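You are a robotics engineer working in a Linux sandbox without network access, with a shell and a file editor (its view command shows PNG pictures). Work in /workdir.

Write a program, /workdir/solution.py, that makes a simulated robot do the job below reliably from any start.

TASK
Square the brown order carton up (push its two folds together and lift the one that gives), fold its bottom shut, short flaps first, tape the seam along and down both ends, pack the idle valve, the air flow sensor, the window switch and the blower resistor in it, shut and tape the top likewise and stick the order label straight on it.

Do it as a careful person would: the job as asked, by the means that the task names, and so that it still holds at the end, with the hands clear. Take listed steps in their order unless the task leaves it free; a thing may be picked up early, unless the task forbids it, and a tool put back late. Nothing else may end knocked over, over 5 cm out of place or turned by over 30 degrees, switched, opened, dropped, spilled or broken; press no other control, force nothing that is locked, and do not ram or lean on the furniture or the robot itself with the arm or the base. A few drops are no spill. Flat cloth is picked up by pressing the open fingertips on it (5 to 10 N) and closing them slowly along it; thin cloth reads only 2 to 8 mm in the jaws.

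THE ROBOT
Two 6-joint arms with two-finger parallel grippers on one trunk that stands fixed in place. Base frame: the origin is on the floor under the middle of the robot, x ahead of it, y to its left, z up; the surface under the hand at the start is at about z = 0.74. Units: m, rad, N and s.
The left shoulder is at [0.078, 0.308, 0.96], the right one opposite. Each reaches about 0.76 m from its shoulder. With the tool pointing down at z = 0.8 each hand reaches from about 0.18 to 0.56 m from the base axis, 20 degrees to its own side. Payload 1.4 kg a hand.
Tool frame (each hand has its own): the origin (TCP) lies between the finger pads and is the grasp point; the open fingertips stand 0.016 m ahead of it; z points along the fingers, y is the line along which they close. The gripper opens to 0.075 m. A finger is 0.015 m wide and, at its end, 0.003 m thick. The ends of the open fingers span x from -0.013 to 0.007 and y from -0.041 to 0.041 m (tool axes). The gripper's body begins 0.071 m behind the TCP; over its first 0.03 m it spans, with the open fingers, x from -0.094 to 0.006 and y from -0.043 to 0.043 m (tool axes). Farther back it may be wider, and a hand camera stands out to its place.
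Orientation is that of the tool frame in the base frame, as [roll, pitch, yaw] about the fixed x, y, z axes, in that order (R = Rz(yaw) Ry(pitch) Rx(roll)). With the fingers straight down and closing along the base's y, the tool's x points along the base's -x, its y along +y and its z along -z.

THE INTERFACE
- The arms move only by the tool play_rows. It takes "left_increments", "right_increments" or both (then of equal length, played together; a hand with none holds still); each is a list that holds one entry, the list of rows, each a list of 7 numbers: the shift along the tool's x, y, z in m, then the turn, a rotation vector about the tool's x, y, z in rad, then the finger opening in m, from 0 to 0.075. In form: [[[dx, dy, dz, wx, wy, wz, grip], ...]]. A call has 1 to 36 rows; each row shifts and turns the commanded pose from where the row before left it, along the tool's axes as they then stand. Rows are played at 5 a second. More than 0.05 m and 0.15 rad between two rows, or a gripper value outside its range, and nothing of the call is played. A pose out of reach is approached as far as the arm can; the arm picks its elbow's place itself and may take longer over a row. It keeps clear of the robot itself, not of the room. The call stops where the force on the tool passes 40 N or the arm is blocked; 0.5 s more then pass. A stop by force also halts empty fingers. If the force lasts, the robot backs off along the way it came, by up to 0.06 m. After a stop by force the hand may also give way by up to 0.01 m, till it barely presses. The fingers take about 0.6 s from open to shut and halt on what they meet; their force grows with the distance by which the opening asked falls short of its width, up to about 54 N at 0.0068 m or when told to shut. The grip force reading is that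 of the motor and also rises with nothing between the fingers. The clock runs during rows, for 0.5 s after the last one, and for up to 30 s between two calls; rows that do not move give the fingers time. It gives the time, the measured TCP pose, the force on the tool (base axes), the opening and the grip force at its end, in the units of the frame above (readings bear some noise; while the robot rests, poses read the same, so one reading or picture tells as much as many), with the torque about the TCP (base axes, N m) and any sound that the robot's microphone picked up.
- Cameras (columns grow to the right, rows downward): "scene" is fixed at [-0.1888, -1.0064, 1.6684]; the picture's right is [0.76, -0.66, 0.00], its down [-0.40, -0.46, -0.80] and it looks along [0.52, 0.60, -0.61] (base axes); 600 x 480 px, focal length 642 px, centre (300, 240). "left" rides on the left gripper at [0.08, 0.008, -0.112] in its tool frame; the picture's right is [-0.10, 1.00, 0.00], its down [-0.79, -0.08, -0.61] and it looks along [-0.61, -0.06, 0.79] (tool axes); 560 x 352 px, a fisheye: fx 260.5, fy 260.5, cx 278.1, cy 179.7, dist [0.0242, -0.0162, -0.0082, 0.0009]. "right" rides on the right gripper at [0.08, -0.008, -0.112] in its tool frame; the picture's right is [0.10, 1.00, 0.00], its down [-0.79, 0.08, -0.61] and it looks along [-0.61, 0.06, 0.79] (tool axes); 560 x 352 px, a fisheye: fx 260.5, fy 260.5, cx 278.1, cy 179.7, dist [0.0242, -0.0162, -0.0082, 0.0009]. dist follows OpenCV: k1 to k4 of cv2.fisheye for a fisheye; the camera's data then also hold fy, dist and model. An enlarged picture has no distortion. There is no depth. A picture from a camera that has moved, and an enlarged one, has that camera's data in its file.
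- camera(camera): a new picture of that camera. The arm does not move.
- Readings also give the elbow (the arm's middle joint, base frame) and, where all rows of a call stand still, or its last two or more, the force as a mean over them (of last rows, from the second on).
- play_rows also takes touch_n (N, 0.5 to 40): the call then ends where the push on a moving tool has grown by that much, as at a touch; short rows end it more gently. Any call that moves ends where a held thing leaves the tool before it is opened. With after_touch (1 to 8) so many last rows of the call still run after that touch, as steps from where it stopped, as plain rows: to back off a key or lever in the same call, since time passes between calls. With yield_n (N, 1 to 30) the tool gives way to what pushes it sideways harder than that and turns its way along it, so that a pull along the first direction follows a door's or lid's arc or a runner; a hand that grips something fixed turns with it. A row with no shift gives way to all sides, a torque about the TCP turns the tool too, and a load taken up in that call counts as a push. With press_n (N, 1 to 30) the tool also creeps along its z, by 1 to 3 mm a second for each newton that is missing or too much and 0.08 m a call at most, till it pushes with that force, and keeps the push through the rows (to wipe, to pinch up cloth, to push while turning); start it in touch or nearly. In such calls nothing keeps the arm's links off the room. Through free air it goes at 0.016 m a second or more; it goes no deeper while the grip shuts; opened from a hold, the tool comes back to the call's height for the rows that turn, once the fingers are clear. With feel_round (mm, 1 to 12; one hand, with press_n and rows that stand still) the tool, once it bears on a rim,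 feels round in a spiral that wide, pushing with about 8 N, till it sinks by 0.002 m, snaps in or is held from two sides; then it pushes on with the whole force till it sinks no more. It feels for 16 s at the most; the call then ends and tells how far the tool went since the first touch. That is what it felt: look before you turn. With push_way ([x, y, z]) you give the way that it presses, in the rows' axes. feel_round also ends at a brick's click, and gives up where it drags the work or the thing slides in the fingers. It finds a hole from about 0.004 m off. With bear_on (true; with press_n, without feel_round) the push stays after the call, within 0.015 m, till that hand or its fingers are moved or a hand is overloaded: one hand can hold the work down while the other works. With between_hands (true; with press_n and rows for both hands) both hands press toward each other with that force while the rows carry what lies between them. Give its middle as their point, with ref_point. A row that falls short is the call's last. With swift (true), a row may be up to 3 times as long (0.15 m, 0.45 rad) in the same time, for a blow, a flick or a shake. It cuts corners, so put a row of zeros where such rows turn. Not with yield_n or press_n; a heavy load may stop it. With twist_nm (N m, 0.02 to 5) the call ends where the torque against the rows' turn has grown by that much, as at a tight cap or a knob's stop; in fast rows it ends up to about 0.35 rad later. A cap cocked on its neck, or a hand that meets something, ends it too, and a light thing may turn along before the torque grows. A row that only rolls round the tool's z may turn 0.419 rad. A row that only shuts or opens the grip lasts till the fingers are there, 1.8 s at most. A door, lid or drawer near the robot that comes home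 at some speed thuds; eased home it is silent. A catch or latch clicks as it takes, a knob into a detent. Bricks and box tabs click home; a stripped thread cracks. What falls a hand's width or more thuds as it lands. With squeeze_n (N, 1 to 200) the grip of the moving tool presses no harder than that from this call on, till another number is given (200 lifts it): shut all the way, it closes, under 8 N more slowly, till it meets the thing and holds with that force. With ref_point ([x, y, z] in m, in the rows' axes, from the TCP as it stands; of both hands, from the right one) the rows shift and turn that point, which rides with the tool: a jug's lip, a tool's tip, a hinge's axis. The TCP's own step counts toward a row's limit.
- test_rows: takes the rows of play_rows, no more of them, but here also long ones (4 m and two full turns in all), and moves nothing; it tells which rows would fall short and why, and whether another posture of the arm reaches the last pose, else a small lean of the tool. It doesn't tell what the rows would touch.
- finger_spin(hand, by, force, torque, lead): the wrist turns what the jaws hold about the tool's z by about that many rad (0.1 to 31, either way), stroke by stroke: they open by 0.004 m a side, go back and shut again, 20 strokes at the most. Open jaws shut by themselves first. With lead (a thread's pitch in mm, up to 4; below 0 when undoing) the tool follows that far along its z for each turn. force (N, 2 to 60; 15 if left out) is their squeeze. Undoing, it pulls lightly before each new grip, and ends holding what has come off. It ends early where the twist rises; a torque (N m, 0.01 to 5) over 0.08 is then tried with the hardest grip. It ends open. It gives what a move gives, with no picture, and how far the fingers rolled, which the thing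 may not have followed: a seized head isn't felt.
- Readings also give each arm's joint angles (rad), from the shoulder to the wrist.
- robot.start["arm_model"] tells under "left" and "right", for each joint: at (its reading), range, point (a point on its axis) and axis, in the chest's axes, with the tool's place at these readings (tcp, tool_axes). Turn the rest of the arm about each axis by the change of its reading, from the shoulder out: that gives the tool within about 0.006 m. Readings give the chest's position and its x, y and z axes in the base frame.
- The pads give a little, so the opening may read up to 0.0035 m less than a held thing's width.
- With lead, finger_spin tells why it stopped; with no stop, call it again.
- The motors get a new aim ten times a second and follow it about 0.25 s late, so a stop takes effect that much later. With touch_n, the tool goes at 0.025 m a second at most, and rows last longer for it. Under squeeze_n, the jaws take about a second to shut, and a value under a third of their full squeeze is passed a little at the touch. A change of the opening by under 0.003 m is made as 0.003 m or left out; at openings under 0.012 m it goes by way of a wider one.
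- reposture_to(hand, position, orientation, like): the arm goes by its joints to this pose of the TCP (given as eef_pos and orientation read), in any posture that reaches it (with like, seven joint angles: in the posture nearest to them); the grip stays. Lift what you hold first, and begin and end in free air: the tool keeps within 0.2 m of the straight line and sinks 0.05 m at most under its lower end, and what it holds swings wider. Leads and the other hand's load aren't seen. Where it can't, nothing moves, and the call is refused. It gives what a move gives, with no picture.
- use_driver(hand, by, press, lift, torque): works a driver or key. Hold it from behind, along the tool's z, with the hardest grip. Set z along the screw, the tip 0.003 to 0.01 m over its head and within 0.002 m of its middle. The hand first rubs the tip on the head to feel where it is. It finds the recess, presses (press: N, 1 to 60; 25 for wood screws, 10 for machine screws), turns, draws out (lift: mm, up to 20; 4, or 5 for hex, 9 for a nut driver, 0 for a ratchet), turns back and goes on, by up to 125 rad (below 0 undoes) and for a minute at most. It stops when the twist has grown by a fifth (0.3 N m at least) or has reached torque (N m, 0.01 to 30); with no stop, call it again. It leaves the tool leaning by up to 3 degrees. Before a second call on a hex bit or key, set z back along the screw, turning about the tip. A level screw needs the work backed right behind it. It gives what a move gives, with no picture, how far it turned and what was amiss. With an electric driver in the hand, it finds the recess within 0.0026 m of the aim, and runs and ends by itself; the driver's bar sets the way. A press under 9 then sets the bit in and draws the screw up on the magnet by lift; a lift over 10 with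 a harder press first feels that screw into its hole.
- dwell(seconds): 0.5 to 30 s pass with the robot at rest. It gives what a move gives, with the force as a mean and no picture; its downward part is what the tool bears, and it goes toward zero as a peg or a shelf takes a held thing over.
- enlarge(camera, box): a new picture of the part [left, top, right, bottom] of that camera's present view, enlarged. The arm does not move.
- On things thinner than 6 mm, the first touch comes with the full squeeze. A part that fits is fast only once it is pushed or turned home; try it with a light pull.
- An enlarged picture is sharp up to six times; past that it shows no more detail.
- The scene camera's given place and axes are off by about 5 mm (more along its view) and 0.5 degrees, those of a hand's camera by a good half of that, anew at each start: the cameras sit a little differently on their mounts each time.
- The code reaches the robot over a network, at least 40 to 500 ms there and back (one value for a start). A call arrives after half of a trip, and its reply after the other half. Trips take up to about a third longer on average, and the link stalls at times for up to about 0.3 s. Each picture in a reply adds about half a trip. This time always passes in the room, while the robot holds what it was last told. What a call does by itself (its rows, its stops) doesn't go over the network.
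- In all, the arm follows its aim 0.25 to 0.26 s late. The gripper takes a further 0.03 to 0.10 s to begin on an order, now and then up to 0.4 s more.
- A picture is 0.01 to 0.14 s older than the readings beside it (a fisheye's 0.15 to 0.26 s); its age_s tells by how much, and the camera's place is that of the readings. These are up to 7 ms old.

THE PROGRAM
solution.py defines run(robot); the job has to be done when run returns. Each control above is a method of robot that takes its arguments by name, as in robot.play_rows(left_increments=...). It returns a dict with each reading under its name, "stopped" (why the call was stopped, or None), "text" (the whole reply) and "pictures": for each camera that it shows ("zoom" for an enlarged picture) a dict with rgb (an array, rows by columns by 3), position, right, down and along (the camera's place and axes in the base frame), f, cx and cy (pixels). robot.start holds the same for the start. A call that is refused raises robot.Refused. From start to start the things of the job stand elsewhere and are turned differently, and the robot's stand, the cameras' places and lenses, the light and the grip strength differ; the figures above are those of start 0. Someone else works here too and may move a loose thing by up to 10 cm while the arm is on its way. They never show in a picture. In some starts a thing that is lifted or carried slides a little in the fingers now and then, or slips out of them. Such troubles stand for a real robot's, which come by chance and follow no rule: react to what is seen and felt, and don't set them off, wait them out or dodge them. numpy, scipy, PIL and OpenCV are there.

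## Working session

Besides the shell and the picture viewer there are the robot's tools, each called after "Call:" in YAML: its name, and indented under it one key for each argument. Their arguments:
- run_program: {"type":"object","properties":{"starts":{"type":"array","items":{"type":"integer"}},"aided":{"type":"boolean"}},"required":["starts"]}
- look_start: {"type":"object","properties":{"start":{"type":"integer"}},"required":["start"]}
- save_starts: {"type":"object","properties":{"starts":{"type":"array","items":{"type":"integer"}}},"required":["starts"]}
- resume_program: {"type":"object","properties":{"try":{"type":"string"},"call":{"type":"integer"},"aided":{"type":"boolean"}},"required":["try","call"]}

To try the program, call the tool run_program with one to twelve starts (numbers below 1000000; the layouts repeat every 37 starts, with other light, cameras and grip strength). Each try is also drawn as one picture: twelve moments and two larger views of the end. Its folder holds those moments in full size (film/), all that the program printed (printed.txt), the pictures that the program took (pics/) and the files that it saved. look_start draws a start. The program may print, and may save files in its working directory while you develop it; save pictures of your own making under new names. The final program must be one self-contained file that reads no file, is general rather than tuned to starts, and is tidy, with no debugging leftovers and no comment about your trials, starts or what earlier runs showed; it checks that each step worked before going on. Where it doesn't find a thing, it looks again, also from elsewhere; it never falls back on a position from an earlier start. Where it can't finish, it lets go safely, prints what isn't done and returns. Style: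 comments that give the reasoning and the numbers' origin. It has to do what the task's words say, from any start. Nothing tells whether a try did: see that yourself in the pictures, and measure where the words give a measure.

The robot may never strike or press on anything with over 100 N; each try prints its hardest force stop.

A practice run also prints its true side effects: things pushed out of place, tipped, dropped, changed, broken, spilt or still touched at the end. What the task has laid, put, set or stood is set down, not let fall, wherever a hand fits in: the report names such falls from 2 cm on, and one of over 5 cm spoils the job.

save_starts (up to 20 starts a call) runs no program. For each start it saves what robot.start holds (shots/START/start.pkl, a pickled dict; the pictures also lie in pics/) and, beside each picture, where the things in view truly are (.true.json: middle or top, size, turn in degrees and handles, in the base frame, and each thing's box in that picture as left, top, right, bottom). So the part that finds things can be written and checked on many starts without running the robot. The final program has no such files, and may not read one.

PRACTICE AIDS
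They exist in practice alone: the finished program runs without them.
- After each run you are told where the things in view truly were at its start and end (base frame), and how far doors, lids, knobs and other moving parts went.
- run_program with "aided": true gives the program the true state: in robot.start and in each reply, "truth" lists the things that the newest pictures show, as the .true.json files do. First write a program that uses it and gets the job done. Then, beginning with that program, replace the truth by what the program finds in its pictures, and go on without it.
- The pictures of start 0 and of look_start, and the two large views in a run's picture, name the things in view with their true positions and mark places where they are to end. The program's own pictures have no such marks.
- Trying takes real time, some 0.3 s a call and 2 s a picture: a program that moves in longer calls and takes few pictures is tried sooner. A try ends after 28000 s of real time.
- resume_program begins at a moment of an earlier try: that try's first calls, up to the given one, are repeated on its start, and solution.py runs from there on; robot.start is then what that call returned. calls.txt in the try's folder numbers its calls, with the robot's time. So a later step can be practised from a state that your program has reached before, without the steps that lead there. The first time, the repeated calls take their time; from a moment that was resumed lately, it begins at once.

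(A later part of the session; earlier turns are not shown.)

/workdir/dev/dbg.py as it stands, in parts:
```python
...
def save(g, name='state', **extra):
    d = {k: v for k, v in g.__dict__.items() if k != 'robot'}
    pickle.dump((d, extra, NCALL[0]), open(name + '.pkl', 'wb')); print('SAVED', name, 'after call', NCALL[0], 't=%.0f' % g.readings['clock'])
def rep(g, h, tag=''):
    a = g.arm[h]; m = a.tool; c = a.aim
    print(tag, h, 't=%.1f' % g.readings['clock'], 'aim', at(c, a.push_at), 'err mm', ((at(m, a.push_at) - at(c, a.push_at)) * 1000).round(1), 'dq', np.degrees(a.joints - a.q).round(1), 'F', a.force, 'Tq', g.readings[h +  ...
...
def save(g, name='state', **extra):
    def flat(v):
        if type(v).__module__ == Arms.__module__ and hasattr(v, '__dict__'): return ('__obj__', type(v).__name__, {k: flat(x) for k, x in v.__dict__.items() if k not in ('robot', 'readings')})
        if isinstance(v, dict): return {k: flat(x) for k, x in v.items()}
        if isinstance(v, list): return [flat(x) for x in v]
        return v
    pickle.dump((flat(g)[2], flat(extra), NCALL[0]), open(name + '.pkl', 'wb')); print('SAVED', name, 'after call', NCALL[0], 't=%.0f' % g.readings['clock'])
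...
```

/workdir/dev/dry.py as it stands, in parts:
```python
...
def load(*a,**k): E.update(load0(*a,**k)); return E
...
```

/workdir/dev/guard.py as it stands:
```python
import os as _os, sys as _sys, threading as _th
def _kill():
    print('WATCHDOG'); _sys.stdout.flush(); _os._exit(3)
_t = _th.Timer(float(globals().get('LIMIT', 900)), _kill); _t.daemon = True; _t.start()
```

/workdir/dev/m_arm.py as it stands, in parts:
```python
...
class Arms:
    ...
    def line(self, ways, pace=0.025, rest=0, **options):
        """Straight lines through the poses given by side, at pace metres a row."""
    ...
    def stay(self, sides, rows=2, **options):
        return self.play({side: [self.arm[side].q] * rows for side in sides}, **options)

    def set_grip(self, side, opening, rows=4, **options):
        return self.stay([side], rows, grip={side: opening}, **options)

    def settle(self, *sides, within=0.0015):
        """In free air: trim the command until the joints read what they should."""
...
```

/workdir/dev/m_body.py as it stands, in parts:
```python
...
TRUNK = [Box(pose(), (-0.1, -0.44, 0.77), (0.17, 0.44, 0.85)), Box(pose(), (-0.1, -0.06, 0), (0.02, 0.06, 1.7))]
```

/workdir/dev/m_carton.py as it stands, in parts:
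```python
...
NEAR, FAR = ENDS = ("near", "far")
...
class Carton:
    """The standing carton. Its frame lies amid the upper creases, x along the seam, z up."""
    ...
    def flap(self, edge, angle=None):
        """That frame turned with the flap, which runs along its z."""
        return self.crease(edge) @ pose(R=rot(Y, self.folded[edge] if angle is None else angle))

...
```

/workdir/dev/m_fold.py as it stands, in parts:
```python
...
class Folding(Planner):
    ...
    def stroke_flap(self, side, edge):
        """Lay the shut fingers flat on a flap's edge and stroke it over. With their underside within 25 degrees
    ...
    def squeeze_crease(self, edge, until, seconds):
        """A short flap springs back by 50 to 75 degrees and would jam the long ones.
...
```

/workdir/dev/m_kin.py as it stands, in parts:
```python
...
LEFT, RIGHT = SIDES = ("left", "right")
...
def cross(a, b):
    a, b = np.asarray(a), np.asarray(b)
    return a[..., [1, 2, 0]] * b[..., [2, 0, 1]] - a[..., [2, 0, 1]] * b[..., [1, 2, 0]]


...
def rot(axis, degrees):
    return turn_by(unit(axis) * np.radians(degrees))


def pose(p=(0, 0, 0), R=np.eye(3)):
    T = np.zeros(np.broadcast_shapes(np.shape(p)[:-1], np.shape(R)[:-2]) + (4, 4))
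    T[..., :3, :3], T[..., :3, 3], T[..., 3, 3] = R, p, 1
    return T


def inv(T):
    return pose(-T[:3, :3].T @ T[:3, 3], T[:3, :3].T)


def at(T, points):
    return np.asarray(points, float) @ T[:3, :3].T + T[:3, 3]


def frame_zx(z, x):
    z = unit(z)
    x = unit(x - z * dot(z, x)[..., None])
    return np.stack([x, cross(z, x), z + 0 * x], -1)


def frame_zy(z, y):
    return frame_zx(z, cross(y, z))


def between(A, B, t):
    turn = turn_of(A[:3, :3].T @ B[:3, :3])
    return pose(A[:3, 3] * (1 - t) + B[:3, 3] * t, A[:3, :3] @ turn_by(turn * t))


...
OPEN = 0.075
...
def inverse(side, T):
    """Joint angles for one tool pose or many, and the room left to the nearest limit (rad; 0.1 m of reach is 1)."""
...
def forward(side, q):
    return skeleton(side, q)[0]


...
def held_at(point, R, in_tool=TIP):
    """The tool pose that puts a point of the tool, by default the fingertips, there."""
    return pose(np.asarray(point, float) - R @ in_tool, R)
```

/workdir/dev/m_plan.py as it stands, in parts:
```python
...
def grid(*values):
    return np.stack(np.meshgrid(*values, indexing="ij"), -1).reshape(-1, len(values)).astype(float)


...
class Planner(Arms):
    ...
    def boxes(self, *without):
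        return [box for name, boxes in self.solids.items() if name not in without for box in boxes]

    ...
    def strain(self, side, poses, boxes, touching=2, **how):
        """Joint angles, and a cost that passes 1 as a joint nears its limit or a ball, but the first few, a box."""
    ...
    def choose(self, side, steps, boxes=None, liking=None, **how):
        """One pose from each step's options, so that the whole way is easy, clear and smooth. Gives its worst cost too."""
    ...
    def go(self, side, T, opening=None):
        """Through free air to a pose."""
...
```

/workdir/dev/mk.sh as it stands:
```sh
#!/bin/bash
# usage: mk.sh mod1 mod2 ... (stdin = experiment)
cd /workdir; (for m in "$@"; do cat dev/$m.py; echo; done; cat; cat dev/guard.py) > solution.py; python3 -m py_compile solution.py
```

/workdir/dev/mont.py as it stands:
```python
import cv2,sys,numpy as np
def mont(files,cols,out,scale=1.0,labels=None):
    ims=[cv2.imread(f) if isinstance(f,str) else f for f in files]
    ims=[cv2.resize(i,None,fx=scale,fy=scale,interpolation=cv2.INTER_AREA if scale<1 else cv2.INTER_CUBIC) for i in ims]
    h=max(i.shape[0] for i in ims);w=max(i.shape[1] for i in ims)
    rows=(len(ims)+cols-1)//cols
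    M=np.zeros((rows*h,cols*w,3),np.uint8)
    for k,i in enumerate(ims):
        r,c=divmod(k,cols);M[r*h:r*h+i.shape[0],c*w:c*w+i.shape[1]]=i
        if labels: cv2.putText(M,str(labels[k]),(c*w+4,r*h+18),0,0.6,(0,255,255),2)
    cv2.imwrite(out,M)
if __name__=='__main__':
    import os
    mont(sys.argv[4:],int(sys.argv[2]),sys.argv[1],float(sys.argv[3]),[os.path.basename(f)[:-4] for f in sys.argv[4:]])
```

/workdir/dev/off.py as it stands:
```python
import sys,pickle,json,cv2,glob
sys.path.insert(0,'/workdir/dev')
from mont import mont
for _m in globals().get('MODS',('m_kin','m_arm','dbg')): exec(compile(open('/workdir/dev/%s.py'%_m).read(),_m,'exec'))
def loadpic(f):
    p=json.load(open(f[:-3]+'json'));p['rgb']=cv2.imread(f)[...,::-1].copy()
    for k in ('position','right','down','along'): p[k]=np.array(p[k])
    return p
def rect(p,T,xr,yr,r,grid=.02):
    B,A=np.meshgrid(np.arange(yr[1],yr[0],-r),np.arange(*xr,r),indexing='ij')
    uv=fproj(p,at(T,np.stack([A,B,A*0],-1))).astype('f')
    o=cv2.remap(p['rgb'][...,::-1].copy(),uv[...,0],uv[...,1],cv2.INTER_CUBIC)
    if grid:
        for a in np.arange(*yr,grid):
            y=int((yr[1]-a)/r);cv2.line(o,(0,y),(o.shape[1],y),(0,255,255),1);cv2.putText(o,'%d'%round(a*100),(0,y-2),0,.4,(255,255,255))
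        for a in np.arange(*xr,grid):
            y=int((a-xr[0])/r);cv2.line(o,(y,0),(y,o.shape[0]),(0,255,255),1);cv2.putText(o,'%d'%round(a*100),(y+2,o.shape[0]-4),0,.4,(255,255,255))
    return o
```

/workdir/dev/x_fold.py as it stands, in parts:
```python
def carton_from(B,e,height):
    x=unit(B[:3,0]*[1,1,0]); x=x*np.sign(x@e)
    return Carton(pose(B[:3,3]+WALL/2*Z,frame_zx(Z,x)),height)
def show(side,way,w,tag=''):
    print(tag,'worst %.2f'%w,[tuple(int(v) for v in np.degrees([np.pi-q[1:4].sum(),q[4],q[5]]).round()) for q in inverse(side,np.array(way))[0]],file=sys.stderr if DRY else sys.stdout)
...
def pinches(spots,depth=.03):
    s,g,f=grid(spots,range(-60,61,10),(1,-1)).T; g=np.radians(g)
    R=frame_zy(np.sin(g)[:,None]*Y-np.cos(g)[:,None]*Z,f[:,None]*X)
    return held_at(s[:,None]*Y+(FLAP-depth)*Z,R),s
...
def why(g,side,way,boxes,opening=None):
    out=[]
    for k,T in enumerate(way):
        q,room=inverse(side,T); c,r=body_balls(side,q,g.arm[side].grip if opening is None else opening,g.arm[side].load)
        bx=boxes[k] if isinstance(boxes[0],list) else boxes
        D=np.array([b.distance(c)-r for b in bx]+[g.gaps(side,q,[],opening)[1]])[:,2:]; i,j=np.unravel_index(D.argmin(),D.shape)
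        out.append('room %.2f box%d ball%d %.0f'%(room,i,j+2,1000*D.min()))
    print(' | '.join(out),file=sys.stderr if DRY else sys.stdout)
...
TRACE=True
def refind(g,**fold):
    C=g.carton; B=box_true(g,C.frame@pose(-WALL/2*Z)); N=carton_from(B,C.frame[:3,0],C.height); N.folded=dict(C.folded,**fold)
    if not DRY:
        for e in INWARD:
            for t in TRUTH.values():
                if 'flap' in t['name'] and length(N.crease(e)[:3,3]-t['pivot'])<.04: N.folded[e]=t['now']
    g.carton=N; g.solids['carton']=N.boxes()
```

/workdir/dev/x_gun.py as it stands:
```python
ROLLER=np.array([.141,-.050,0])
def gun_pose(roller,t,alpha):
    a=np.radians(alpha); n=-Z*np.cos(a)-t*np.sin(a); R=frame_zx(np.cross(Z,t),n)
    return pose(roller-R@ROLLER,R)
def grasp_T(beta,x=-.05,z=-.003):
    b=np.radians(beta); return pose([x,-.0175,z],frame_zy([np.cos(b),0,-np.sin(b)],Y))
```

```bash
cd /workdir; cat >> dev/x_gun.py <<'E'
GUNB=np.array([[.141,-.05,s*.013,.0125] for s in (1,-1)]+[[.036,.0085,0,.058],[.11,-.035,0,.03],[-.04,-.0175,0,.016],[-.075,-.0175,0,.016],[-.11,-.0175,0,.016],[-.14,-.0175,0,.016]])
def hold_pose(g,side,ss,psis,lams,opening=OPEN):
    C=g.carton; s,p,l=grid(ss,psis,lams).T; p=np.radians(p); l=np.radians(l)
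    h=np.stack([np.cos(p),np.sin(p),0*p],-1); R=frame_zy(h*np.sin(l)[:,None]-Z*np.cos(l)[:,None],cross(Z,h))
    T=C.frame@held_at(s[:,None]*X+.005*Z,R); up=pose(.08*Z)
    c=sum(g.strain(side,u@T,g.boxes('carton')+C.boxes(left=90,right=90),touching=4,opening=opening)[1] for u in (up,pose()))+np.abs(p); return T[c.argmin()]
E
cat > tmp/run.py <<'E'
def run(robot):
    g=Folding(robot); e=load(g,'036_start12','long'); R=g.arm['right']; L=g.arm['left']; C=g.carton; up=pose(.08*Z)
    T=hold_pose(g,RIGHT,[.07],[0,10,20,30],range(10,50,5)); show(RIGHT,[T],0)
    g.go(RIGHT,up@T,OPEN); g.line({RIGHT:T},pace=.008,push={RIGHT:-10*Z}); rep(g,RIGHT); refind(g,left=90,right=90)
    T=hold_pose(g,LEFT,[-.07],[-30,-40,-50],range(20,60,5)); show(LEFT,[T],0); why(g,LEFT,[T],g.boxes())
    g.go(LEFT,pose(.025*Z)@T,OPEN); g.line({LEFT:T},pace=.008); g.stay([LEFT],5,push={LEFT:-14*Z}); rep(g,LEFT)
    g.line({RIGHT:pose(.04*Z)@R.aim},push={RIGHT:0*Z}); refind(g)
    G=pose([.554,-.42,.77],rot(Z,20)); H=grasp_T(55)
    g.go(RIGHT,G@H@pose(-.06*Z),.06); g.line({RIGHT:G@H},pace=.012); g.settle(RIGHT); g.set_grip(RIGHT,0,6,squeeze_n=200); rep(g,RIGHT)
    R.weight=4.2; R.weight_at=at(inv(H),(.01,0,0)); R.push_at=at(inv(H),ROLLER); R.load=np.c_[at(inv(H),GUNB[:,:3]),GUNB[:,3]]
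    g.line({RIGHT:pose(.08*Z)@G@H},pace=.015)
    C=g.carton; ev=C.frame[:3,0]
    P=lambda x,z,a: gun_pose(at(C.frame,(x,0,z)),-ev,a)@H
    way=[P(.16,-.055,0),P(.135,-.055,0),P(.135,0,5),P(.12,.0145,25),P(0,.0145,45),P(-.12,.0145,60),P(-.135,0,70),P(-.135,-.06,70),P(-.135,-.06,30)]; show(RIGHT,way,0); why(g,RIGHT,way,TRUNK)
    g.go(RIGHT,way[0]); g.settle(RIGHT); rep(g,RIGHT); refind(g); save(g,'gun',H=H)
E
dev/mk.sh m_kin m_arm m_body m_plan m_carton m_fold dbg x_gun x_fold < tmp/run.py; time python3 dev/dry.py
```

```text
Traceback (most recent call last):
  File "/workdir/dev/dry.py", line 25, in <module>
    with contextlib.redirect_stdout(io.StringIO()): ns['run'](Fake())
                                                    ~~~~~~~~~^^^^^^^^
  File "/workdir/solution.py", line 777, in run
    g.go(RIGHT,way[0]); g.settle(RIGHT); rep(g,RIGHT); refind(g); save(g,'gun',H=H)
    ~~~~^^^^^^^^^^^^^^
  File "/workdir/solution.py", line 488, in go
    raise Failed("the %s arm cannot reach" % side)
sol.Failed: the right arm cannot reach

 worst 0.00 [(20, 0, 1)]
 worst 0.00 [(48, 32, -26)]
room 0.98 box10 ball12 -17
 worst 0.00 [(-20, 52, 65), (-21, 52, 64), (-18, 53, 62), (-6, 58, 53), (-18, 65, 20), (-64, 48, -45), (-75, 39, -64), (-75, 39, -64), (-39, 50, 9)]
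room -1.23 box2 ball30 -16 | room -1.02 box2 ball30 -12 | room -1.03 box2 ball30 -1 | room -0.50 box2 ball30 27 | room -0.07 box2 ball21 -24 | room -0.53 box2 ball22 -34 | room -0.42 box2 ball22 -13 | room -0.11 box2 ball21 2 | room -0.21 box2 ball21 -61

real	0m1.484s
user	0m1.557s
sys	0m0.061s
```

```bash
cd /workdir; cat > tmp/s.py <<'E'
MODS=('m_kin','m_arm','m_body','m_plan','dbg','x_gun','lay');exec(open('dev/off.py').read())
def GP(roller,t,al):
    a=np.radians(al)[:,None]; n=-Z*np.cos(a)-t*np.sin(a); R=frame_zx(np.cross(Z,t)+0*n,n); return pose(roller-R@ROLLER,R)
ST=[(.135,-.06,-40,20),(.135,0,-40,20),(.12,.0145,-30,60),(0,.0145,-20,80),(-.12,.0145,20,85),(-.135,-.06,55,110)]
for flip in (0,1):
  for c in ((.36,-.25),(.42,-.15),(.48,-.05),(.48,-.2)):
    for z in (.927,.845):
        out=[]
        for az in range(-180,180,15):
            t=rot(Z,az)@X; best=(-9,0)
            for b in range(30,125,10):
                H=grasp_T(b)@pose(R=rot(Z,180*flip))
                m=min(inverse(RIGHT,GP(np.array([*c,z])-t*x+h*Z,t,np.arange(lo,hi+1,5.))@H)[1].max() for x,h,lo,hi in ST)
                best=max(best,(m,b))
            if best[0]>0: out.append('%d:%.2f/%d'%(az,*best))
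        print(flip,c,z,' '.join(out))
E
python3 tmp/s.py
```

```text
0 (0.36, -0.25) 0.927 
0 (0.36, -0.25) 0.845 -180:0.16/50 135:0.03/40 150:0.21/60 165:0.11/80
0 (0.42, -0.15) 0.927 -180:0.26/60
0 (0.42, -0.15) 0.845 -180:0.30/60 -165:0.25/30 165:0.12/30
0 (0.48, -0.05) 0.927 -180:0.05/70
0 (0.48, -0.05) 0.845 
0 (0.48, -0.2) 0.927 165:0.04/50
0 (0.48, -0.2) 0.845 -180:0.09/30 165:0.05/30
1 (0.36, -0.25) 0.927 60:0.11/90 75:0.22/90 90:0.33/90 105:0.43/90 120:0.36/80 135:0.34/50 150:0.33/50
1 (0.36, -0.25) 0.845 60:0.07/80 75:0.16/70 90:0.26/60 105:0.35/50 120:0.35/40 135:0.43/40 150:0.44/40 165:0.23/30
1 (0.42, -0.15) 0.927 -180:0.10/50 60:0.06/100 75:0.24/100 90:0.37/90 105:0.52/90 120:0.52/80 135:0.53/70 150:0.52/60 165:0.43/50
1 (0.42, -0.15) 0.845 -180:0.28/30 -165:0.15/50 75:0.18/90 90:0.25/80 105:0.38/80 120:0.50/80 135:0.53/70 150:0.49/30 165:0.50/30
1 (0.48, -0.05) 0.927 -180:0.06/80 90:0.17/100 105:0.57/90 120:0.68/90 135:0.77/80 150:0.67/70 165:0.33/70
1 (0.48, -0.05) 0.845 -180:0.06/50 105:0.43/80 120:0.61/80 135:0.66/70 150:0.71/60 165:0.43/50
1 (0.48, -0.2) 0.927 60:0.08/100 75:0.36/100 90:0.53/90 105:0.57/90 120:0.72/80 135:0.62/60 150:0.35/60 165:0.11/70
1 (0.48, -0.2) 0.845 -180:0.06/60 75:0.32/90 90:0.39/80 105:0.55/80 120:0.58/70 135:0.53/60 150:0.48/40 165:0.21/30
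```

```bash
cd /workdir; cat > tmp/run.py <<'E'
def run(robot):
    global TRACE
    g=Folding(robot); e=load(g,'023_start12'); R=g.arm['right']; L=g.arm['left']; g.table=.741
    B=e['B']; C=carton_from(B,Y,.186); g.solids['carton']=C.boxes()
    home={s:forward(s,np.radians(q)) for s,q in ((LEFT,[-20,0,90,60,0,0]),(RIGHT,[-20,-10,90,80,0,0]))}
    W=Carton(pose([.425,-.15,C.frame[2,3]],rot(Z,0)),.186)
    g.go(LEFT,home[LEFT],.075)
    P,s=pinches([0]); up=pose(.045*Z)
    cost=sum(g.strain(RIGHT,T@P,[],alone=True)[1] for T in (up@C.flap(LEFT),up@W.flap(LEFT))); G=P[cost.argmin()]; show(RIGHT,[C.flap(LEFT)@G,W.flap(LEFT)@G],cost.min())
    g.go(RIGHT,up@C.flap(LEFT)@G,.05); g.line({RIGHT:C.flap(LEFT)@G}); g.set_grip(RIGHT,0,6,squeeze_n=25); R.weight=1.1
    g.line({RIGHT:[pose(.025*Z)@between(C.frame,W.frame,t)@inv(C.frame)@C.flap(LEFT)@G for t in (0,.25,.5,.75,1)]+[W.flap(LEFT)@G]},pace=.015); R.weight=0
    g.set_grip(RIGHT,.04); g.line({RIGHT:up@R.aim}); g.carton=W; refind(g); TRACE=False
    g.stroke_flap(RIGHT,NEAR); refind(g,near=62)
    g.squeeze_crease(NEAR,160,3); refind(g,near=90); TRACE=True
    g.stroke_flap(RIGHT,FAR); refind(g,far=60); TRACE=False
    g.squeeze_crease(FAR,160,3); refind(g,far=90); save(g,'short')
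    g.stroke_flap(RIGHT,RIGHT); refind(g,right=46); g.go(RIGHT,home[RIGHT])
    g.stroke_flap(LEFT,LEFT); refind(g,left=46); g.go(LEFT,home[LEFT]); save(g,'long')
    up=pose(.08*Z)
    T=hold_pose(g,RIGHT,[.085],[20,30],range(10,50,5)); show(RIGHT,[T],0)
    g.go(RIGHT,up@T,OPEN); g.line({RIGHT:T},pace=.008,push={RIGHT:-10*Z}); rep(g,RIGHT); refind(g,left=90,right=90)
    T=hold_pose(g,LEFT,[-.08],[-30,-40,-50],range(20,60,5)); show(LEFT,[T],0); why(g,LEFT,[T],g.boxes(),OPEN)
    g.go(LEFT,pose(.025*Z)@T,OPEN); g.line({LEFT:T},pace=.008); g.stay([LEFT],5,push={LEFT:-12*Z}); rep(g,LEFT)
    g.line({RIGHT:pose(.04*Z)@R.aim},push={RIGHT:0*Z}); refind(g); save(g,'held')
    G=pose([.554,-.42,.77],rot(Z,20)); H=grasp_T(60)
    g.go(RIGHT,G@H@pose(-.06*Z),.06); g.line({RIGHT:G@H},pace=.012); g.settle(RIGHT); g.set_grip(RIGHT,0,6,squeeze_n=200); rep(g,RIGHT)
    R.weight=4.2; R.weight_at=at(inv(H),(.01,0,0)); R.push_at=at(inv(H),ROLLER); R.load=np.c_[at(inv(H),GUNB[:,:3]),GUNB[:,3]]
    g.line({RIGHT:pose(.08*Z)@G@H},pace=.015)
    C=g.carton; ev=C.frame[:3,0]
    P=lambda x,z,a: gun_pose(at(C.frame,(x,0,z)),-ev,a)@H
    ST=[(.16,-.06,-40,20),(.135,-.06,-40,20),(.135,0,-40,20),(.12,.0145,-30,60),(0,.0145,-20,80),(-.12,.0145,20,85),(-.135,-.06,55,110)]
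    way,w=g.choose(RIGHT,[np.array([P(x,z,a) for a in range(lo,hi+1,5)]) for x,z,lo,hi in ST],[TRUNK]*7,alone=True); show(RIGHT,way,w,[round(float(np.degrees(np.arcsin((T@inv(H))[:3,0]@ev)))) for T in way]); why(g,RIGHT,way,TRUNK)
    g.go(RIGHT,way[0]); g.settle(RIGHT); rep(g,RIGHT); refind(g); save(g,'gun',H=H)
E
dev/mk.sh m_kin m_arm m_body m_plan m_carton m_fold dbg x_gun x_fold < tmp/run.py; time python3 dev/dry.py
```

```text
dry ok
 worst 0.00 [(14, 27, -62), (25, -18, 33)]
[0.0, 0.0, 0.0, 0.0, 0.0, 0.0, 0.0, 0.0] worst 0.00 [(73, -34, 34), (74, -29, 33), (74, -25, 31), (70, -21, 31), (65, -20, 30), (60, -19, 29), (50, -20, 30), (45, -20, 30)]
room 0.35 box5 ball14 61 | room 0.37 box5 ball14 48 | room 0.37 box5 ball14 35 | room 0.43 box5 ball14 27 | room 0.48 box5 ball14 22 | room 0.51 box5 ball14 22 | room 0.60 box2 ball18 28 | room 0.62 box2 ball14 19
[0.075, 0.075, 0.075, 0.075, 0.022] worst 0.00 [(4, -3, -57), (0, 0, -59), (0, 0, -59), (0, 0, -59), (-4, 3, -59)]
room 0.17 box5 ball3 42 | room 0.28 box9 ball13 31 | room 0.37 box2 ball2 13 | room 0.48 box2 ball2 -10 | room 0.42 box3 ball3 -0
[0.0, 0.0, 0.0, 0.0, 0.0, 0.0, 0.0, 0.0] worst 0.00 [(65, -12, 31), (65, -13, 31), (65, -14, 32), (59, -15, 33), (49, -13, 33), (39, -13, 33), (34, -12, 33), (29, -12, 33)]
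room 1.19 box9 ball18 24 | room 1.10 box9 ball18 24 | room 0.99 box9 ball18 24 | room 0.95 box3 ball18 22 | room 1.04 box3 ball18 22 | room 1.15 box5 ball14 25 | room 1.07 box3 ball18 22 | room 0.97 box3 ball18 19
[0.075, 0.075, 0.075, 0.075, 0.022] worst 0.00 [(19, 16, -76), (15, 17, -76), (10, 18, -76), (10, 18, -76), (10, 18, -76)]
room 0.19 box5 ball4 50 | room 0.25 box5 ball8 31 | room 0.22 box6 ball3 19 | room 0.33 box6 ball3 -9 | room 0.26 box7 ball2 0
[0.0, 0.0, 0.0, 0.0, 0.0, 0.0] worst 0.00 [(22, 63, 7), (24, 60, 5), (25, 57, 1), (25, 54, -2), (23, 53, 1), (19, 52, 2)]
room 0.43 box0 ball28 62 | room 0.49 box0 ball28 62 | room 0.54 box0 ball28 62 | room 0.59 box0 ball28 62 | room 0.61 box7 ball3 41 | room 0.63 box7 ball3 20
[0.0, 0.0, 0.0, 0.0, 0.0, 0.0] worst 0.00 [(62, -31, -54), (63, -29, -55), (58, -27, -56), (59, -25, -57), (59, -23, -58), (59, -23, -58)]
room 0.99 box0 ball28 62 | room 1.03 box0 ball28 62 | room 1.07 box5 ball3 57 | room 1.03 box5 ball3 29 | room 1.03 box5 ball3 18 | room 1.05 box8 ball18 18
 worst 0.00 [(25, 1, -2)]
 worst 0.00 [(49, 28, -22)]
room 1.04 box5 ball3 13
[20, 15, 20, 30, 30, 40, 55] worst 0.02 [(17, 61, 87), (12, 60, 87), (17, 61, 87), (27, 61, 87), (26, 61, 85), (30, 64, 79), (35, 70, 68)]
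room 0.35 box0 ball36 62 | room 0.31 box0 ball36 62 | room 0.25 box0 ball36 62 | room 0.47 box0 ball36 62 | room 0.47 box2 ball21 16 | room 0.43 box2 ball21 -63 | room 0.18 box2 ball21 -33

real	0m4.860s
user	0m4.887s
sys	0m0.140s
```

```bash
cd /workdir && ls dev tmp | head -80 && cat tmp/run.py && wc -l dev/*.py
```

```text
dev:
base.py
dbg.py
dry.py
guard.py
kin.py
last.sh
lay.py
m_arm.py
m_body.py
m_carton.py
m_fold.py
m_kin.py
m_plan.py
mk.sh
mont.py
off.py
old_twist.py
x_fold.py
x_gun.py

tmp:
a.png
b.png
run.py
s.py
t.py
def run(robot):
    global TRACE
    g=Folding(robot); e=load(g,'023_start12'); R=g.arm['right']; L=g.arm['left']; g.table=.741
    B=e['B']; C=carton_from(B,Y,.186); g.solids['carton']=C.boxes()
    home={s:forward(s,np.radians(q)) for s,q in ((LEFT,[-20,0,90,60,0,0]),(RIGHT,[-20,-10,90,80,0,0]))}
    W=Carton(pose([.425,-.15,C.frame[2,3]],rot(Z,0)),.186)
    g.go(LEFT,home[LEFT],.075)
    P,s=pinches([0]); up=pose(.045*Z)
    cost=sum(g.strain(RIGHT,T@P,[],alone=True)[1] for T in (up@C.flap(LEFT),up@W.flap(LEFT))); G=P[cost.argmin()]; show(RIGHT,[C.flap(LEFT)@G,W.flap(LEFT)@G],cost.min())
    g.go(RIGHT,up@C.flap(LEFT)@G,.05); g.line({RIGHT:C.flap(LEFT)@G}); g.set_grip(RIGHT,0,6,squeeze_n=25); R.weight=1.1
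    g.line({RIGHT:[pose(.025*Z)@between(C.frame,W.frame,t)@inv(C.frame)@C.flap(LEFT)@G for t in (0,.25,.5,.75,1)]+[W.flap(LEFT)@G]},pace=.015); R.weight=0
    g.set_grip(RIGHT,.04); g.line({RIGHT:up@R.aim}); g.carton=W; refind(g); TRACE=False
    g.stroke_flap(RIGHT,NEAR); refind(g,near=62)
    g.squeeze_crease(NEAR,160,3); refind(g,near=90); TRACE=True
    g.stroke_flap(RIGHT,FAR); refind(g,far=60); TRACE=False
    g.squeeze_crease(FAR,160,3); refind(g,far=90); save(g,'short')
    g.stroke_flap(RIGHT,RIGHT); refind(g,right=46); g.go(RIGHT,home[RIGHT])
    g.stroke_flap(LEFT,LEFT); refind(g,left=46); g.go(LEFT,home[LEFT]); save(g,'long')
    up=pose(.08*Z)
    T=hold_pose(g,RIGHT,[.085],[20,30],range(10,50,5)); show(RIGHT,[T],0)
    g.go(RIGHT,up@T,OPEN); g.line({RIGHT:T},pace=.008,push={RIGHT:-10*Z}); rep(g,RIGHT); refind(g,left=90,right=90)
    T=hold_pose(g,LEFT,[-.08],[-30,-40,-50],range(20,60,5)); show(LEFT,[T],0); why(g,LEFT,[T],g.boxes(),OPEN)
    g.go(LEFT,pose(.025*Z)@T,OPEN); g.line({LEFT:T},pace=.008); g.stay([LEFT],5,push={LEFT:-12*Z}); rep(g,LEFT)
    g.line({RIGHT:pose(.04*Z)@R.aim},push={RIGHT:0*Z}); refind(g); save(g,'held')
    G=pose([.554,-.42,.77],rot(Z,20)); H=grasp_T(60)
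    g.go(RIGHT,G@H@pose(-.06*Z),.06); g.line({RIGHT:G@H},pace=.012); g.settle(RIGHT); g.set_grip(RIGHT,0,6,squeeze_n=200); rep(g,RIGHT)
    R.weight=4.2; R.weight_at=at(inv(H),(.01,0,0)); R.push_at=at(inv(H),ROLLER); R.load=np.c_[at(inv(H),GUNB[:,:3]),GUNB[:,3]]
    g.line({RIGHT:pose(.08*Z)@G@H},pace=.015)
    C=g.carton; ev=C.frame[:3,0]
    P=lambda x,z,a: gun_pose(at(C.frame,(x,0,z)),-ev,a)@H
    ST=[(.16,-.06,-40,20),(.135,-.06,-40,20),(.135,0,-40,20),(.12,.0145,-30,60),(0,.0145,-20,80),(-.12,.0145,20,85),(-.135,-.06,55,110)]
    way,w=g.choose(RIGHT,[np.array([P(x,z,a) for a in range(lo,hi+1,5)]) for x,z,lo,hi in ST],[TRUNK]*7,alone=True); show(RIGHT,way,w,[round(float(np.degrees(np.arcsin((T@inv(H))[:3,0]@ev)))) for T in way]); why(g,RIGHT,way,TRUNK)
    g.go(RIGHT,way[0]); g.settle(RIGHT); rep(g,RIGHT); refind(g); save(g,'gun',H=H)
  121 dev/base.py
   85 dev/dbg.py
   28 dev/dry.py
    4 dev/guard.py
   81 dev/kin.py
   24 dev/lay.py
  152 dev/m_arm.py
   53 dev/m_body.py
   32 dev/m_carton.py
   91 dev/m_fold.py
  167 dev/m_kin.py
  118 dev/m_plan.py
   14 dev/mont.py
   18 dev/off.py
   54 dev/old_twist.py
   43 dev/x_fold.py
   12 dev/x_gun.py
 1097 total
```

```bash
cd /workdir && cat dev/m_kin.py dev/m_arm.py
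```

```text
import numpy as np
import cv2
from scipy.optimize import least_squares, minimize
from scipy.sparse.csgraph import dijkstra
from scipy.spatial.distance import cdist
from scipy.spatial.transform import Rotation

LEFT, RIGHT = SIDES = ("left", "right")
X, Y, Z = np.eye(3)


class Failed(Exception):
    """A step did not work and could not be put right."""


# ------------------------------------------------------------------ geometry

def length(v):
    return np.linalg.norm(v, axis=-1)


def unit(v):
    v = np.asarray(v, float)
    return v / (length(v)[..., None] + 1e-12)


def dot(a, b):
    return (np.asarray(a) * b).sum(-1)


def cross(a, b):
    a, b = np.asarray(a), np.asarray(b)
    return a[..., [1, 2, 0]] * b[..., [2, 0, 1]] - a[..., [2, 0, 1]] * b[..., [1, 2, 0]]


def turn_by(vector):
    return cv2.Rodrigues(np.asarray(vector, float))[0]


def turn_of(R):
    return Rotation.from_matrix(R).as_rotvec()


def rot(axis, degrees):
    return turn_by(unit(axis) * np.radians(degrees))


def pose(p=(0, 0, 0), R=np.eye(3)):
    T = np.zeros(np.broadcast_shapes(np.shape(p)[:-1], np.shape(R)[:-2]) + (4, 4))
    T[..., :3, :3], T[..., :3, 3], T[..., 3, 3] = R, p, 1
    return T


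def inv(T):
    return pose(-T[:3, :3].T @ T[:3, 3], T[:3, :3].T)


def at(T, points):
    return np.asarray(points, float) @ T[:3, :3].T + T[:3, 3]


def frame_zx(z, x):
    z = unit(z)
    x = unit(x - z * dot(z, x)[..., None])
    return np.stack([x, cross(z, x), z + 0 * x], -1)


def frame_zy(z, y):
    return frame_zx(z, cross(y, z))


def between(A, B, t):
    turn = turn_of(A[:3, :3].T @ B[:3, :3])
    return pose(A[:3, 3] * (1 - t) + B[:3, 3] * t, A[:3, :3] @ turn_by(turn * t))


def apart(A, B):
    """Distance and angle between two poses."""
    cosine = (np.trace(A[:3, :3].T @ B[:3, :3]) - 1) / 2
    return np.linalg.norm(A[:3, 3] - B[:3, 3]), np.arccos(np.clip(cosine, -1, 1))


def heading(v):
    return np.degrees(np.arctan2(v[1], v[0]))


def wrap(degrees, period=360):
    return (degrees + period / 2) % period - period / 2


# ------------------------------------------------------------------ kinematics
# Lengths and ranges are those of robot.start["arm_model"]: a turntable, three
# pitch joints in one upright plane, then the wrist's yaw and roll.

FOOT = {LEFT: np.array([0.06, 0.3, 0.96]), RIGHT: np.array([0.06, -0.3, 0.96])}
SHOULDER, UPPER, FORE, WRIST = 0.02, 0.264, 0.2523, 0.074
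FORE_BEND = np.arctan2(0.06, 0.245)
WRIST_IN_TOOL = np.array([-0.044, 0, -0.1663])
LOW = np.array([-2.58, -1.536, 0.035, -1.536, -1.536, -2.059])
HIGH = np.array([2.58, 2.059, 3.054, 1.536, 1.536, 2.059])
SWEEP = np.array([0.45, 0.45, 0.4, 0.26, 0.22, 0.2])      # about how far the hand moves for a radian of each joint
TIP = np.array([0, 0, 0.016])
OPEN = 0.075


def arm_plane(q1):
    """Unit vectors along and across the upright plane that the arm works in."""
    zero = np.zeros_like(q1)
    return np.stack([np.cos(q1), np.sin(q1), zero], -1), np.stack([-np.sin(q1), np.cos(q1), zero], -1)


def inverse(side, T):
    """Joint angles for one tool pose or many, and the room left to the nearest limit (rad; 0.1 m of reach is 1)."""
    x, z = T[..., :3, 0], T[..., :3, 2]
    wrist = T[..., :3, :3] @ WRIST_IN_TOOL + T[..., :3, 3] - FOOT[side]
    q1 = np.arctan2(wrist[..., 1], wrist[..., 0])
    out, across = arm_plane(q1)
    pitch = np.arctan2(dot(z, out), z[..., 2]) % (2 * np.pi)
    q5 = np.arcsin(np.clip(dot(z, across), -1, 1))
    x0 = np.cos(pitch)[..., None] * out - np.sin(pitch)[..., None] * Z
    q6 = np.arctan2(dot(cross(x0, x), z), dot(x0, x))
    r = dot(wrist, out) - WRIST * np.sin(pitch) - SHOULDER
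    h = wrist[..., 2] - WRIST * np.cos(pitch)
    span = np.hypot(r, h)
    bend = np.arccos(np.clip((span ** 2 - UPPER ** 2 - FORE ** 2) / (2 * UPPER * FORE), -1, 1))
    q2 = np.arctan2(r, h) - np.arctan2(FORE * np.sin(bend), UPPER + FORE * np.cos(bend))
    q3 = bend + FORE_BEND
    q = np.stack([q1, q2, q3, pitch - q2 - q3, q5, q6], -1)
    return q, np.minimum(np.minimum(q - LOW, HIGH - q).min(-1), 10 * (UPPER + FORE - span))


def skeleton(side, q):
    """Tool pose, and a point and the axis of each joint, for one set of joint angles or many."""
    q = np.asarray(q, float)
    out, across = arm_plane(q[..., 0])
    q2, q3, q4, q5, q6 = (q[..., k, None] for k in range(1, 6))

    def lean(angle):
        return np.sin(angle) * out + np.cos(angle) * Z

    pitch = q2 + q3 + q4
    shoulder = FOOT[side] + SHOULDER * out
    elbow = shoulder + UPPER * lean(q2)
    cuff = elbow + FORE * lean(q2 + q3 - FORE_BEND)
    wrist = cuff + WRIST * lean(pitch)
    z = np.cos(q5) * lean(pitch) + np.sin(q5) * across
    x0 = lean(pitch + np.pi / 2)
    x = np.cos(q6) * x0 + np.sin(q6) * cross(z, x0)
    R = np.stack([x, cross(z, x), z], -1)
    points = np.stack([FOOT[side] + 0 * out, shoulder, elbow, cuff, wrist, wrist], -2)
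    axes = np.stack([Z + 0 * out, across, across, across, -x0, z], -2)
    return pose(wrist - R @ WRIST_IN_TOOL, R), points, axes


def forward(side, q):
    return skeleton(side, q)[0]


def lever(side, q, point):
    """How a point of the tool moves with each joint (6 x 3)."""
    T, points, axes = skeleton(side, q)
    return cross(axes, at(T, point) - points)


def held_at(point, R, in_tool=TIP):
    """The tool pose that puts a point of the tool, by default the fingertips, there."""
    return pose(np.asarray(point, float) - R @ in_tool, R)

# ------------------------------------------------------------------ moving the soft arms
# Each joint is a spring with dry friction. Both figures come from the lag of the
# joint readings behind the command, set against the force and torque readings.

STIFFNESS = np.array([80.0, 80, 80, 10, 10, 10])


def friction_lag(q):
    return np.radians([0.38, max(0.3, 1.0 + 0.9 * np.sin(q[1])), 1.05, 0.9, 0.8, 0.67])


class Arm:
    """Where one arm is meant to be, and the command that gets it there."""

    def __init__(self, side, readings):
        self.side, self.readings = side, readings
        self.q = self.joints
        self.sent = self.tool
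        self.sliding = np.zeros(6)            # the way each joint last went, -1 to 1
        self.trim = np.zeros(6)               # what the spring model leaves unexplained
        self.push, self.push_at = np.zeros(3), TIP
        self.weight, self.weight_at = 0.0, TIP
        self.grip = float(np.clip(self.gap, 0, OPEN))
        self.load = np.zeros((0, 4))          # balls (x, y, z, radius) round what it holds

    @property
    def tool(self):
        turn = Rotation.from_euler("xyz", self.readings[self.side + "_orientation"])
        return pose(self.readings[self.side + "_eef_pos"], turn.as_matrix())

    @property
    def joints(self):
        return inverse(self.side, self.tool)[0]

    @property
    def tip(self):
        return at(self.tool, TIP)

    @property
    def aim(self):
        return forward(self.side, self.q)

    @property
    def gap(self):
        return self.readings[self.side + "_finger_gap"]

    @property
    def force(self):
        return np.array(self.readings[self.side + "_ft_force"])

    def command(self, q, push):
        """The pose to send so that friction, load and push leave the joints at q."""
        self.sliding = np.clip(self.sliding + (q - self.q) / np.radians(0.25), -1, 1)
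        self.q, self.push = q, push
        torque = lever(self.side, q, self.push_at) @ push + lever(self.side, q, self.weight_at) @ (self.weight * Z)
        ahead = q + friction_lag(q) * self.sliding + self.trim + torque / STIFFNESS
        return forward(self.side, np.clip(ahead, LOW + [0, 0, 0.3, 0.005, 0.005, 0.005], HIGH - 0.005))


class Arms:
    """Plays joint paths and straight lines on one arm or both."""

    def __init__(self, robot):
        self.robot = robot
        self.readings = dict(robot.start)
        self.arm = {side: Arm(side, self.readings) for side in SIDES}

    def call(self, control, **arguments):
        reply = getattr(self.robot, control)(**arguments)
        self.readings.update(reply)
        return reply

    def play(self, paths, push=None, grip=None, **options):
        """paths: joint angles by side, one per row. push: the force to exert at the end, or one per row.
        grip: the opening, or the first and last one. Gives the reason if it was stopped."""
        count = max(len(path) for path in paths.values())
        targets, openings = {}, {}
        for side, path in paths.items():
            arm = self.arm[side]
            openings[side] = np.linspace(*np.broadcast_to((grip or {}).get(side, arm.grip), 2), count + 1)[1:]
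            arm.grip = float(openings[side][-1])
            forces = np.asarray((push or {}).get(side, arm.push), float)
            if forces.ndim == 1:
                forces = np.linspace(arm.push, forces, count + 1)[1:]
            path = list(path) + [path[-1]] * (count - len(path))
            targets[side] = [arm.command(q, force) for q, force in zip(path, forces)]
        rows = {side: [] for side in paths}
        for k in range(count):
            # A row may span 0.05 m and 0.15 rad at most.
            steps = [np.divide(apart(self.arm[side].sent, targets[side][k]), (0.048, 0.145)) for side in paths]
            pieces = int(1 + np.max(steps))
            for side in paths:
                arm = self.arm[side]
                begin = arm.sent
                for piece in range(1, pieces + 1):
                    T = between(begin, targets[side][k], piece / pieces)
                    step, arm.sent = inv(arm.sent) @ T, T
                    rows[side].append([float(v) for v in (*step[:3, 3], *turn_of(step[:3, :3]), openings[side][k])])
        for first in range(0, max(map(len, rows.values())), 36):
            part = {side + "_increments": [rows[side][first:first + 36]] for side in paths}
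            reply = self.call("play_rows", **part, **options)
            stop = reply["stopped"] or ("out of reach" if "out of reach" in reply["text"] else None)
            if stop:
                # After a stop the robot takes its present pose as the command.
                for side in paths:
                    arm = self.arm[side]
                    arm.q, arm.sent, arm.sliding, arm.push = arm.joints, arm.tool, np.zeros(6), np.zeros(3)
                return stop
        return None

    def line(self, ways, pace=0.025, rest=0, **options):
        """Straight lines through the poses given by side, at pace metres a row."""
        ways = {side: way if isinstance(way, list) else [way] for side, way in ways.items()}
        paths = {side: [] for side in ways}
        now = {side: self.arm[side].aim for side in ways}
        for k in range(max(map(len, ways.values()))):
            goal = {side: way[min(k, len(way) - 1)] for side, way in ways.items()}
            count = int(1 + np.max([np.divide(apart(now[side], goal[side]), (pace, 4 * pace)) for side in ways]))
            for side in ways:
                for i in range(1, count + 1):
                    q, room = inverse(side, between(now[side], goal[side], i / count))
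                    if room < -0.1:
                        raise Failed("the %s arm cannot reach" % side)
                    paths[side].append(np.clip(q, LOW, HIGH))
            now = goal
        return self.play({side: path + path[-1:] * rest for side, path in paths.items()}, **options)

    def stay(self, sides, rows=2, **options):
        return self.play({side: [self.arm[side].q] * rows for side in sides}, **options)

    def set_grip(self, side, opening, rows=4, **options):
        return self.stay([side], rows, grip={side: opening}, **options)

    def settle(self, *sides, within=0.0015):
        """In free air: trim the command until the joints read what they should."""
        for _ in range(3):
            off = [side for side in sides if np.linalg.norm(
                at(self.arm[side].tool, self.arm[side].push_at) - at(self.arm[side].aim, self.arm[side].push_at)) > within]
            if not off:
                return
            for side in off:
                arm = self.arm[side]
                short = arm.q - arm.joints
                wrong = np.abs(short) > np.radians(0.12)
                onward = wrong & (short * arm.sliding > 0.8 * np.abs(short))
                arm.trim = np.clip(arm.trim + short * np.where(onward, 1.0, 0.5 * wrong), -0.06, 0.06)
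                arm.sliding = np.where(wrong, np.sign(short), arm.sliding)
            self.stay(off)

    def wait(self, seconds):
        self.call("dwell", seconds=seconds)
```

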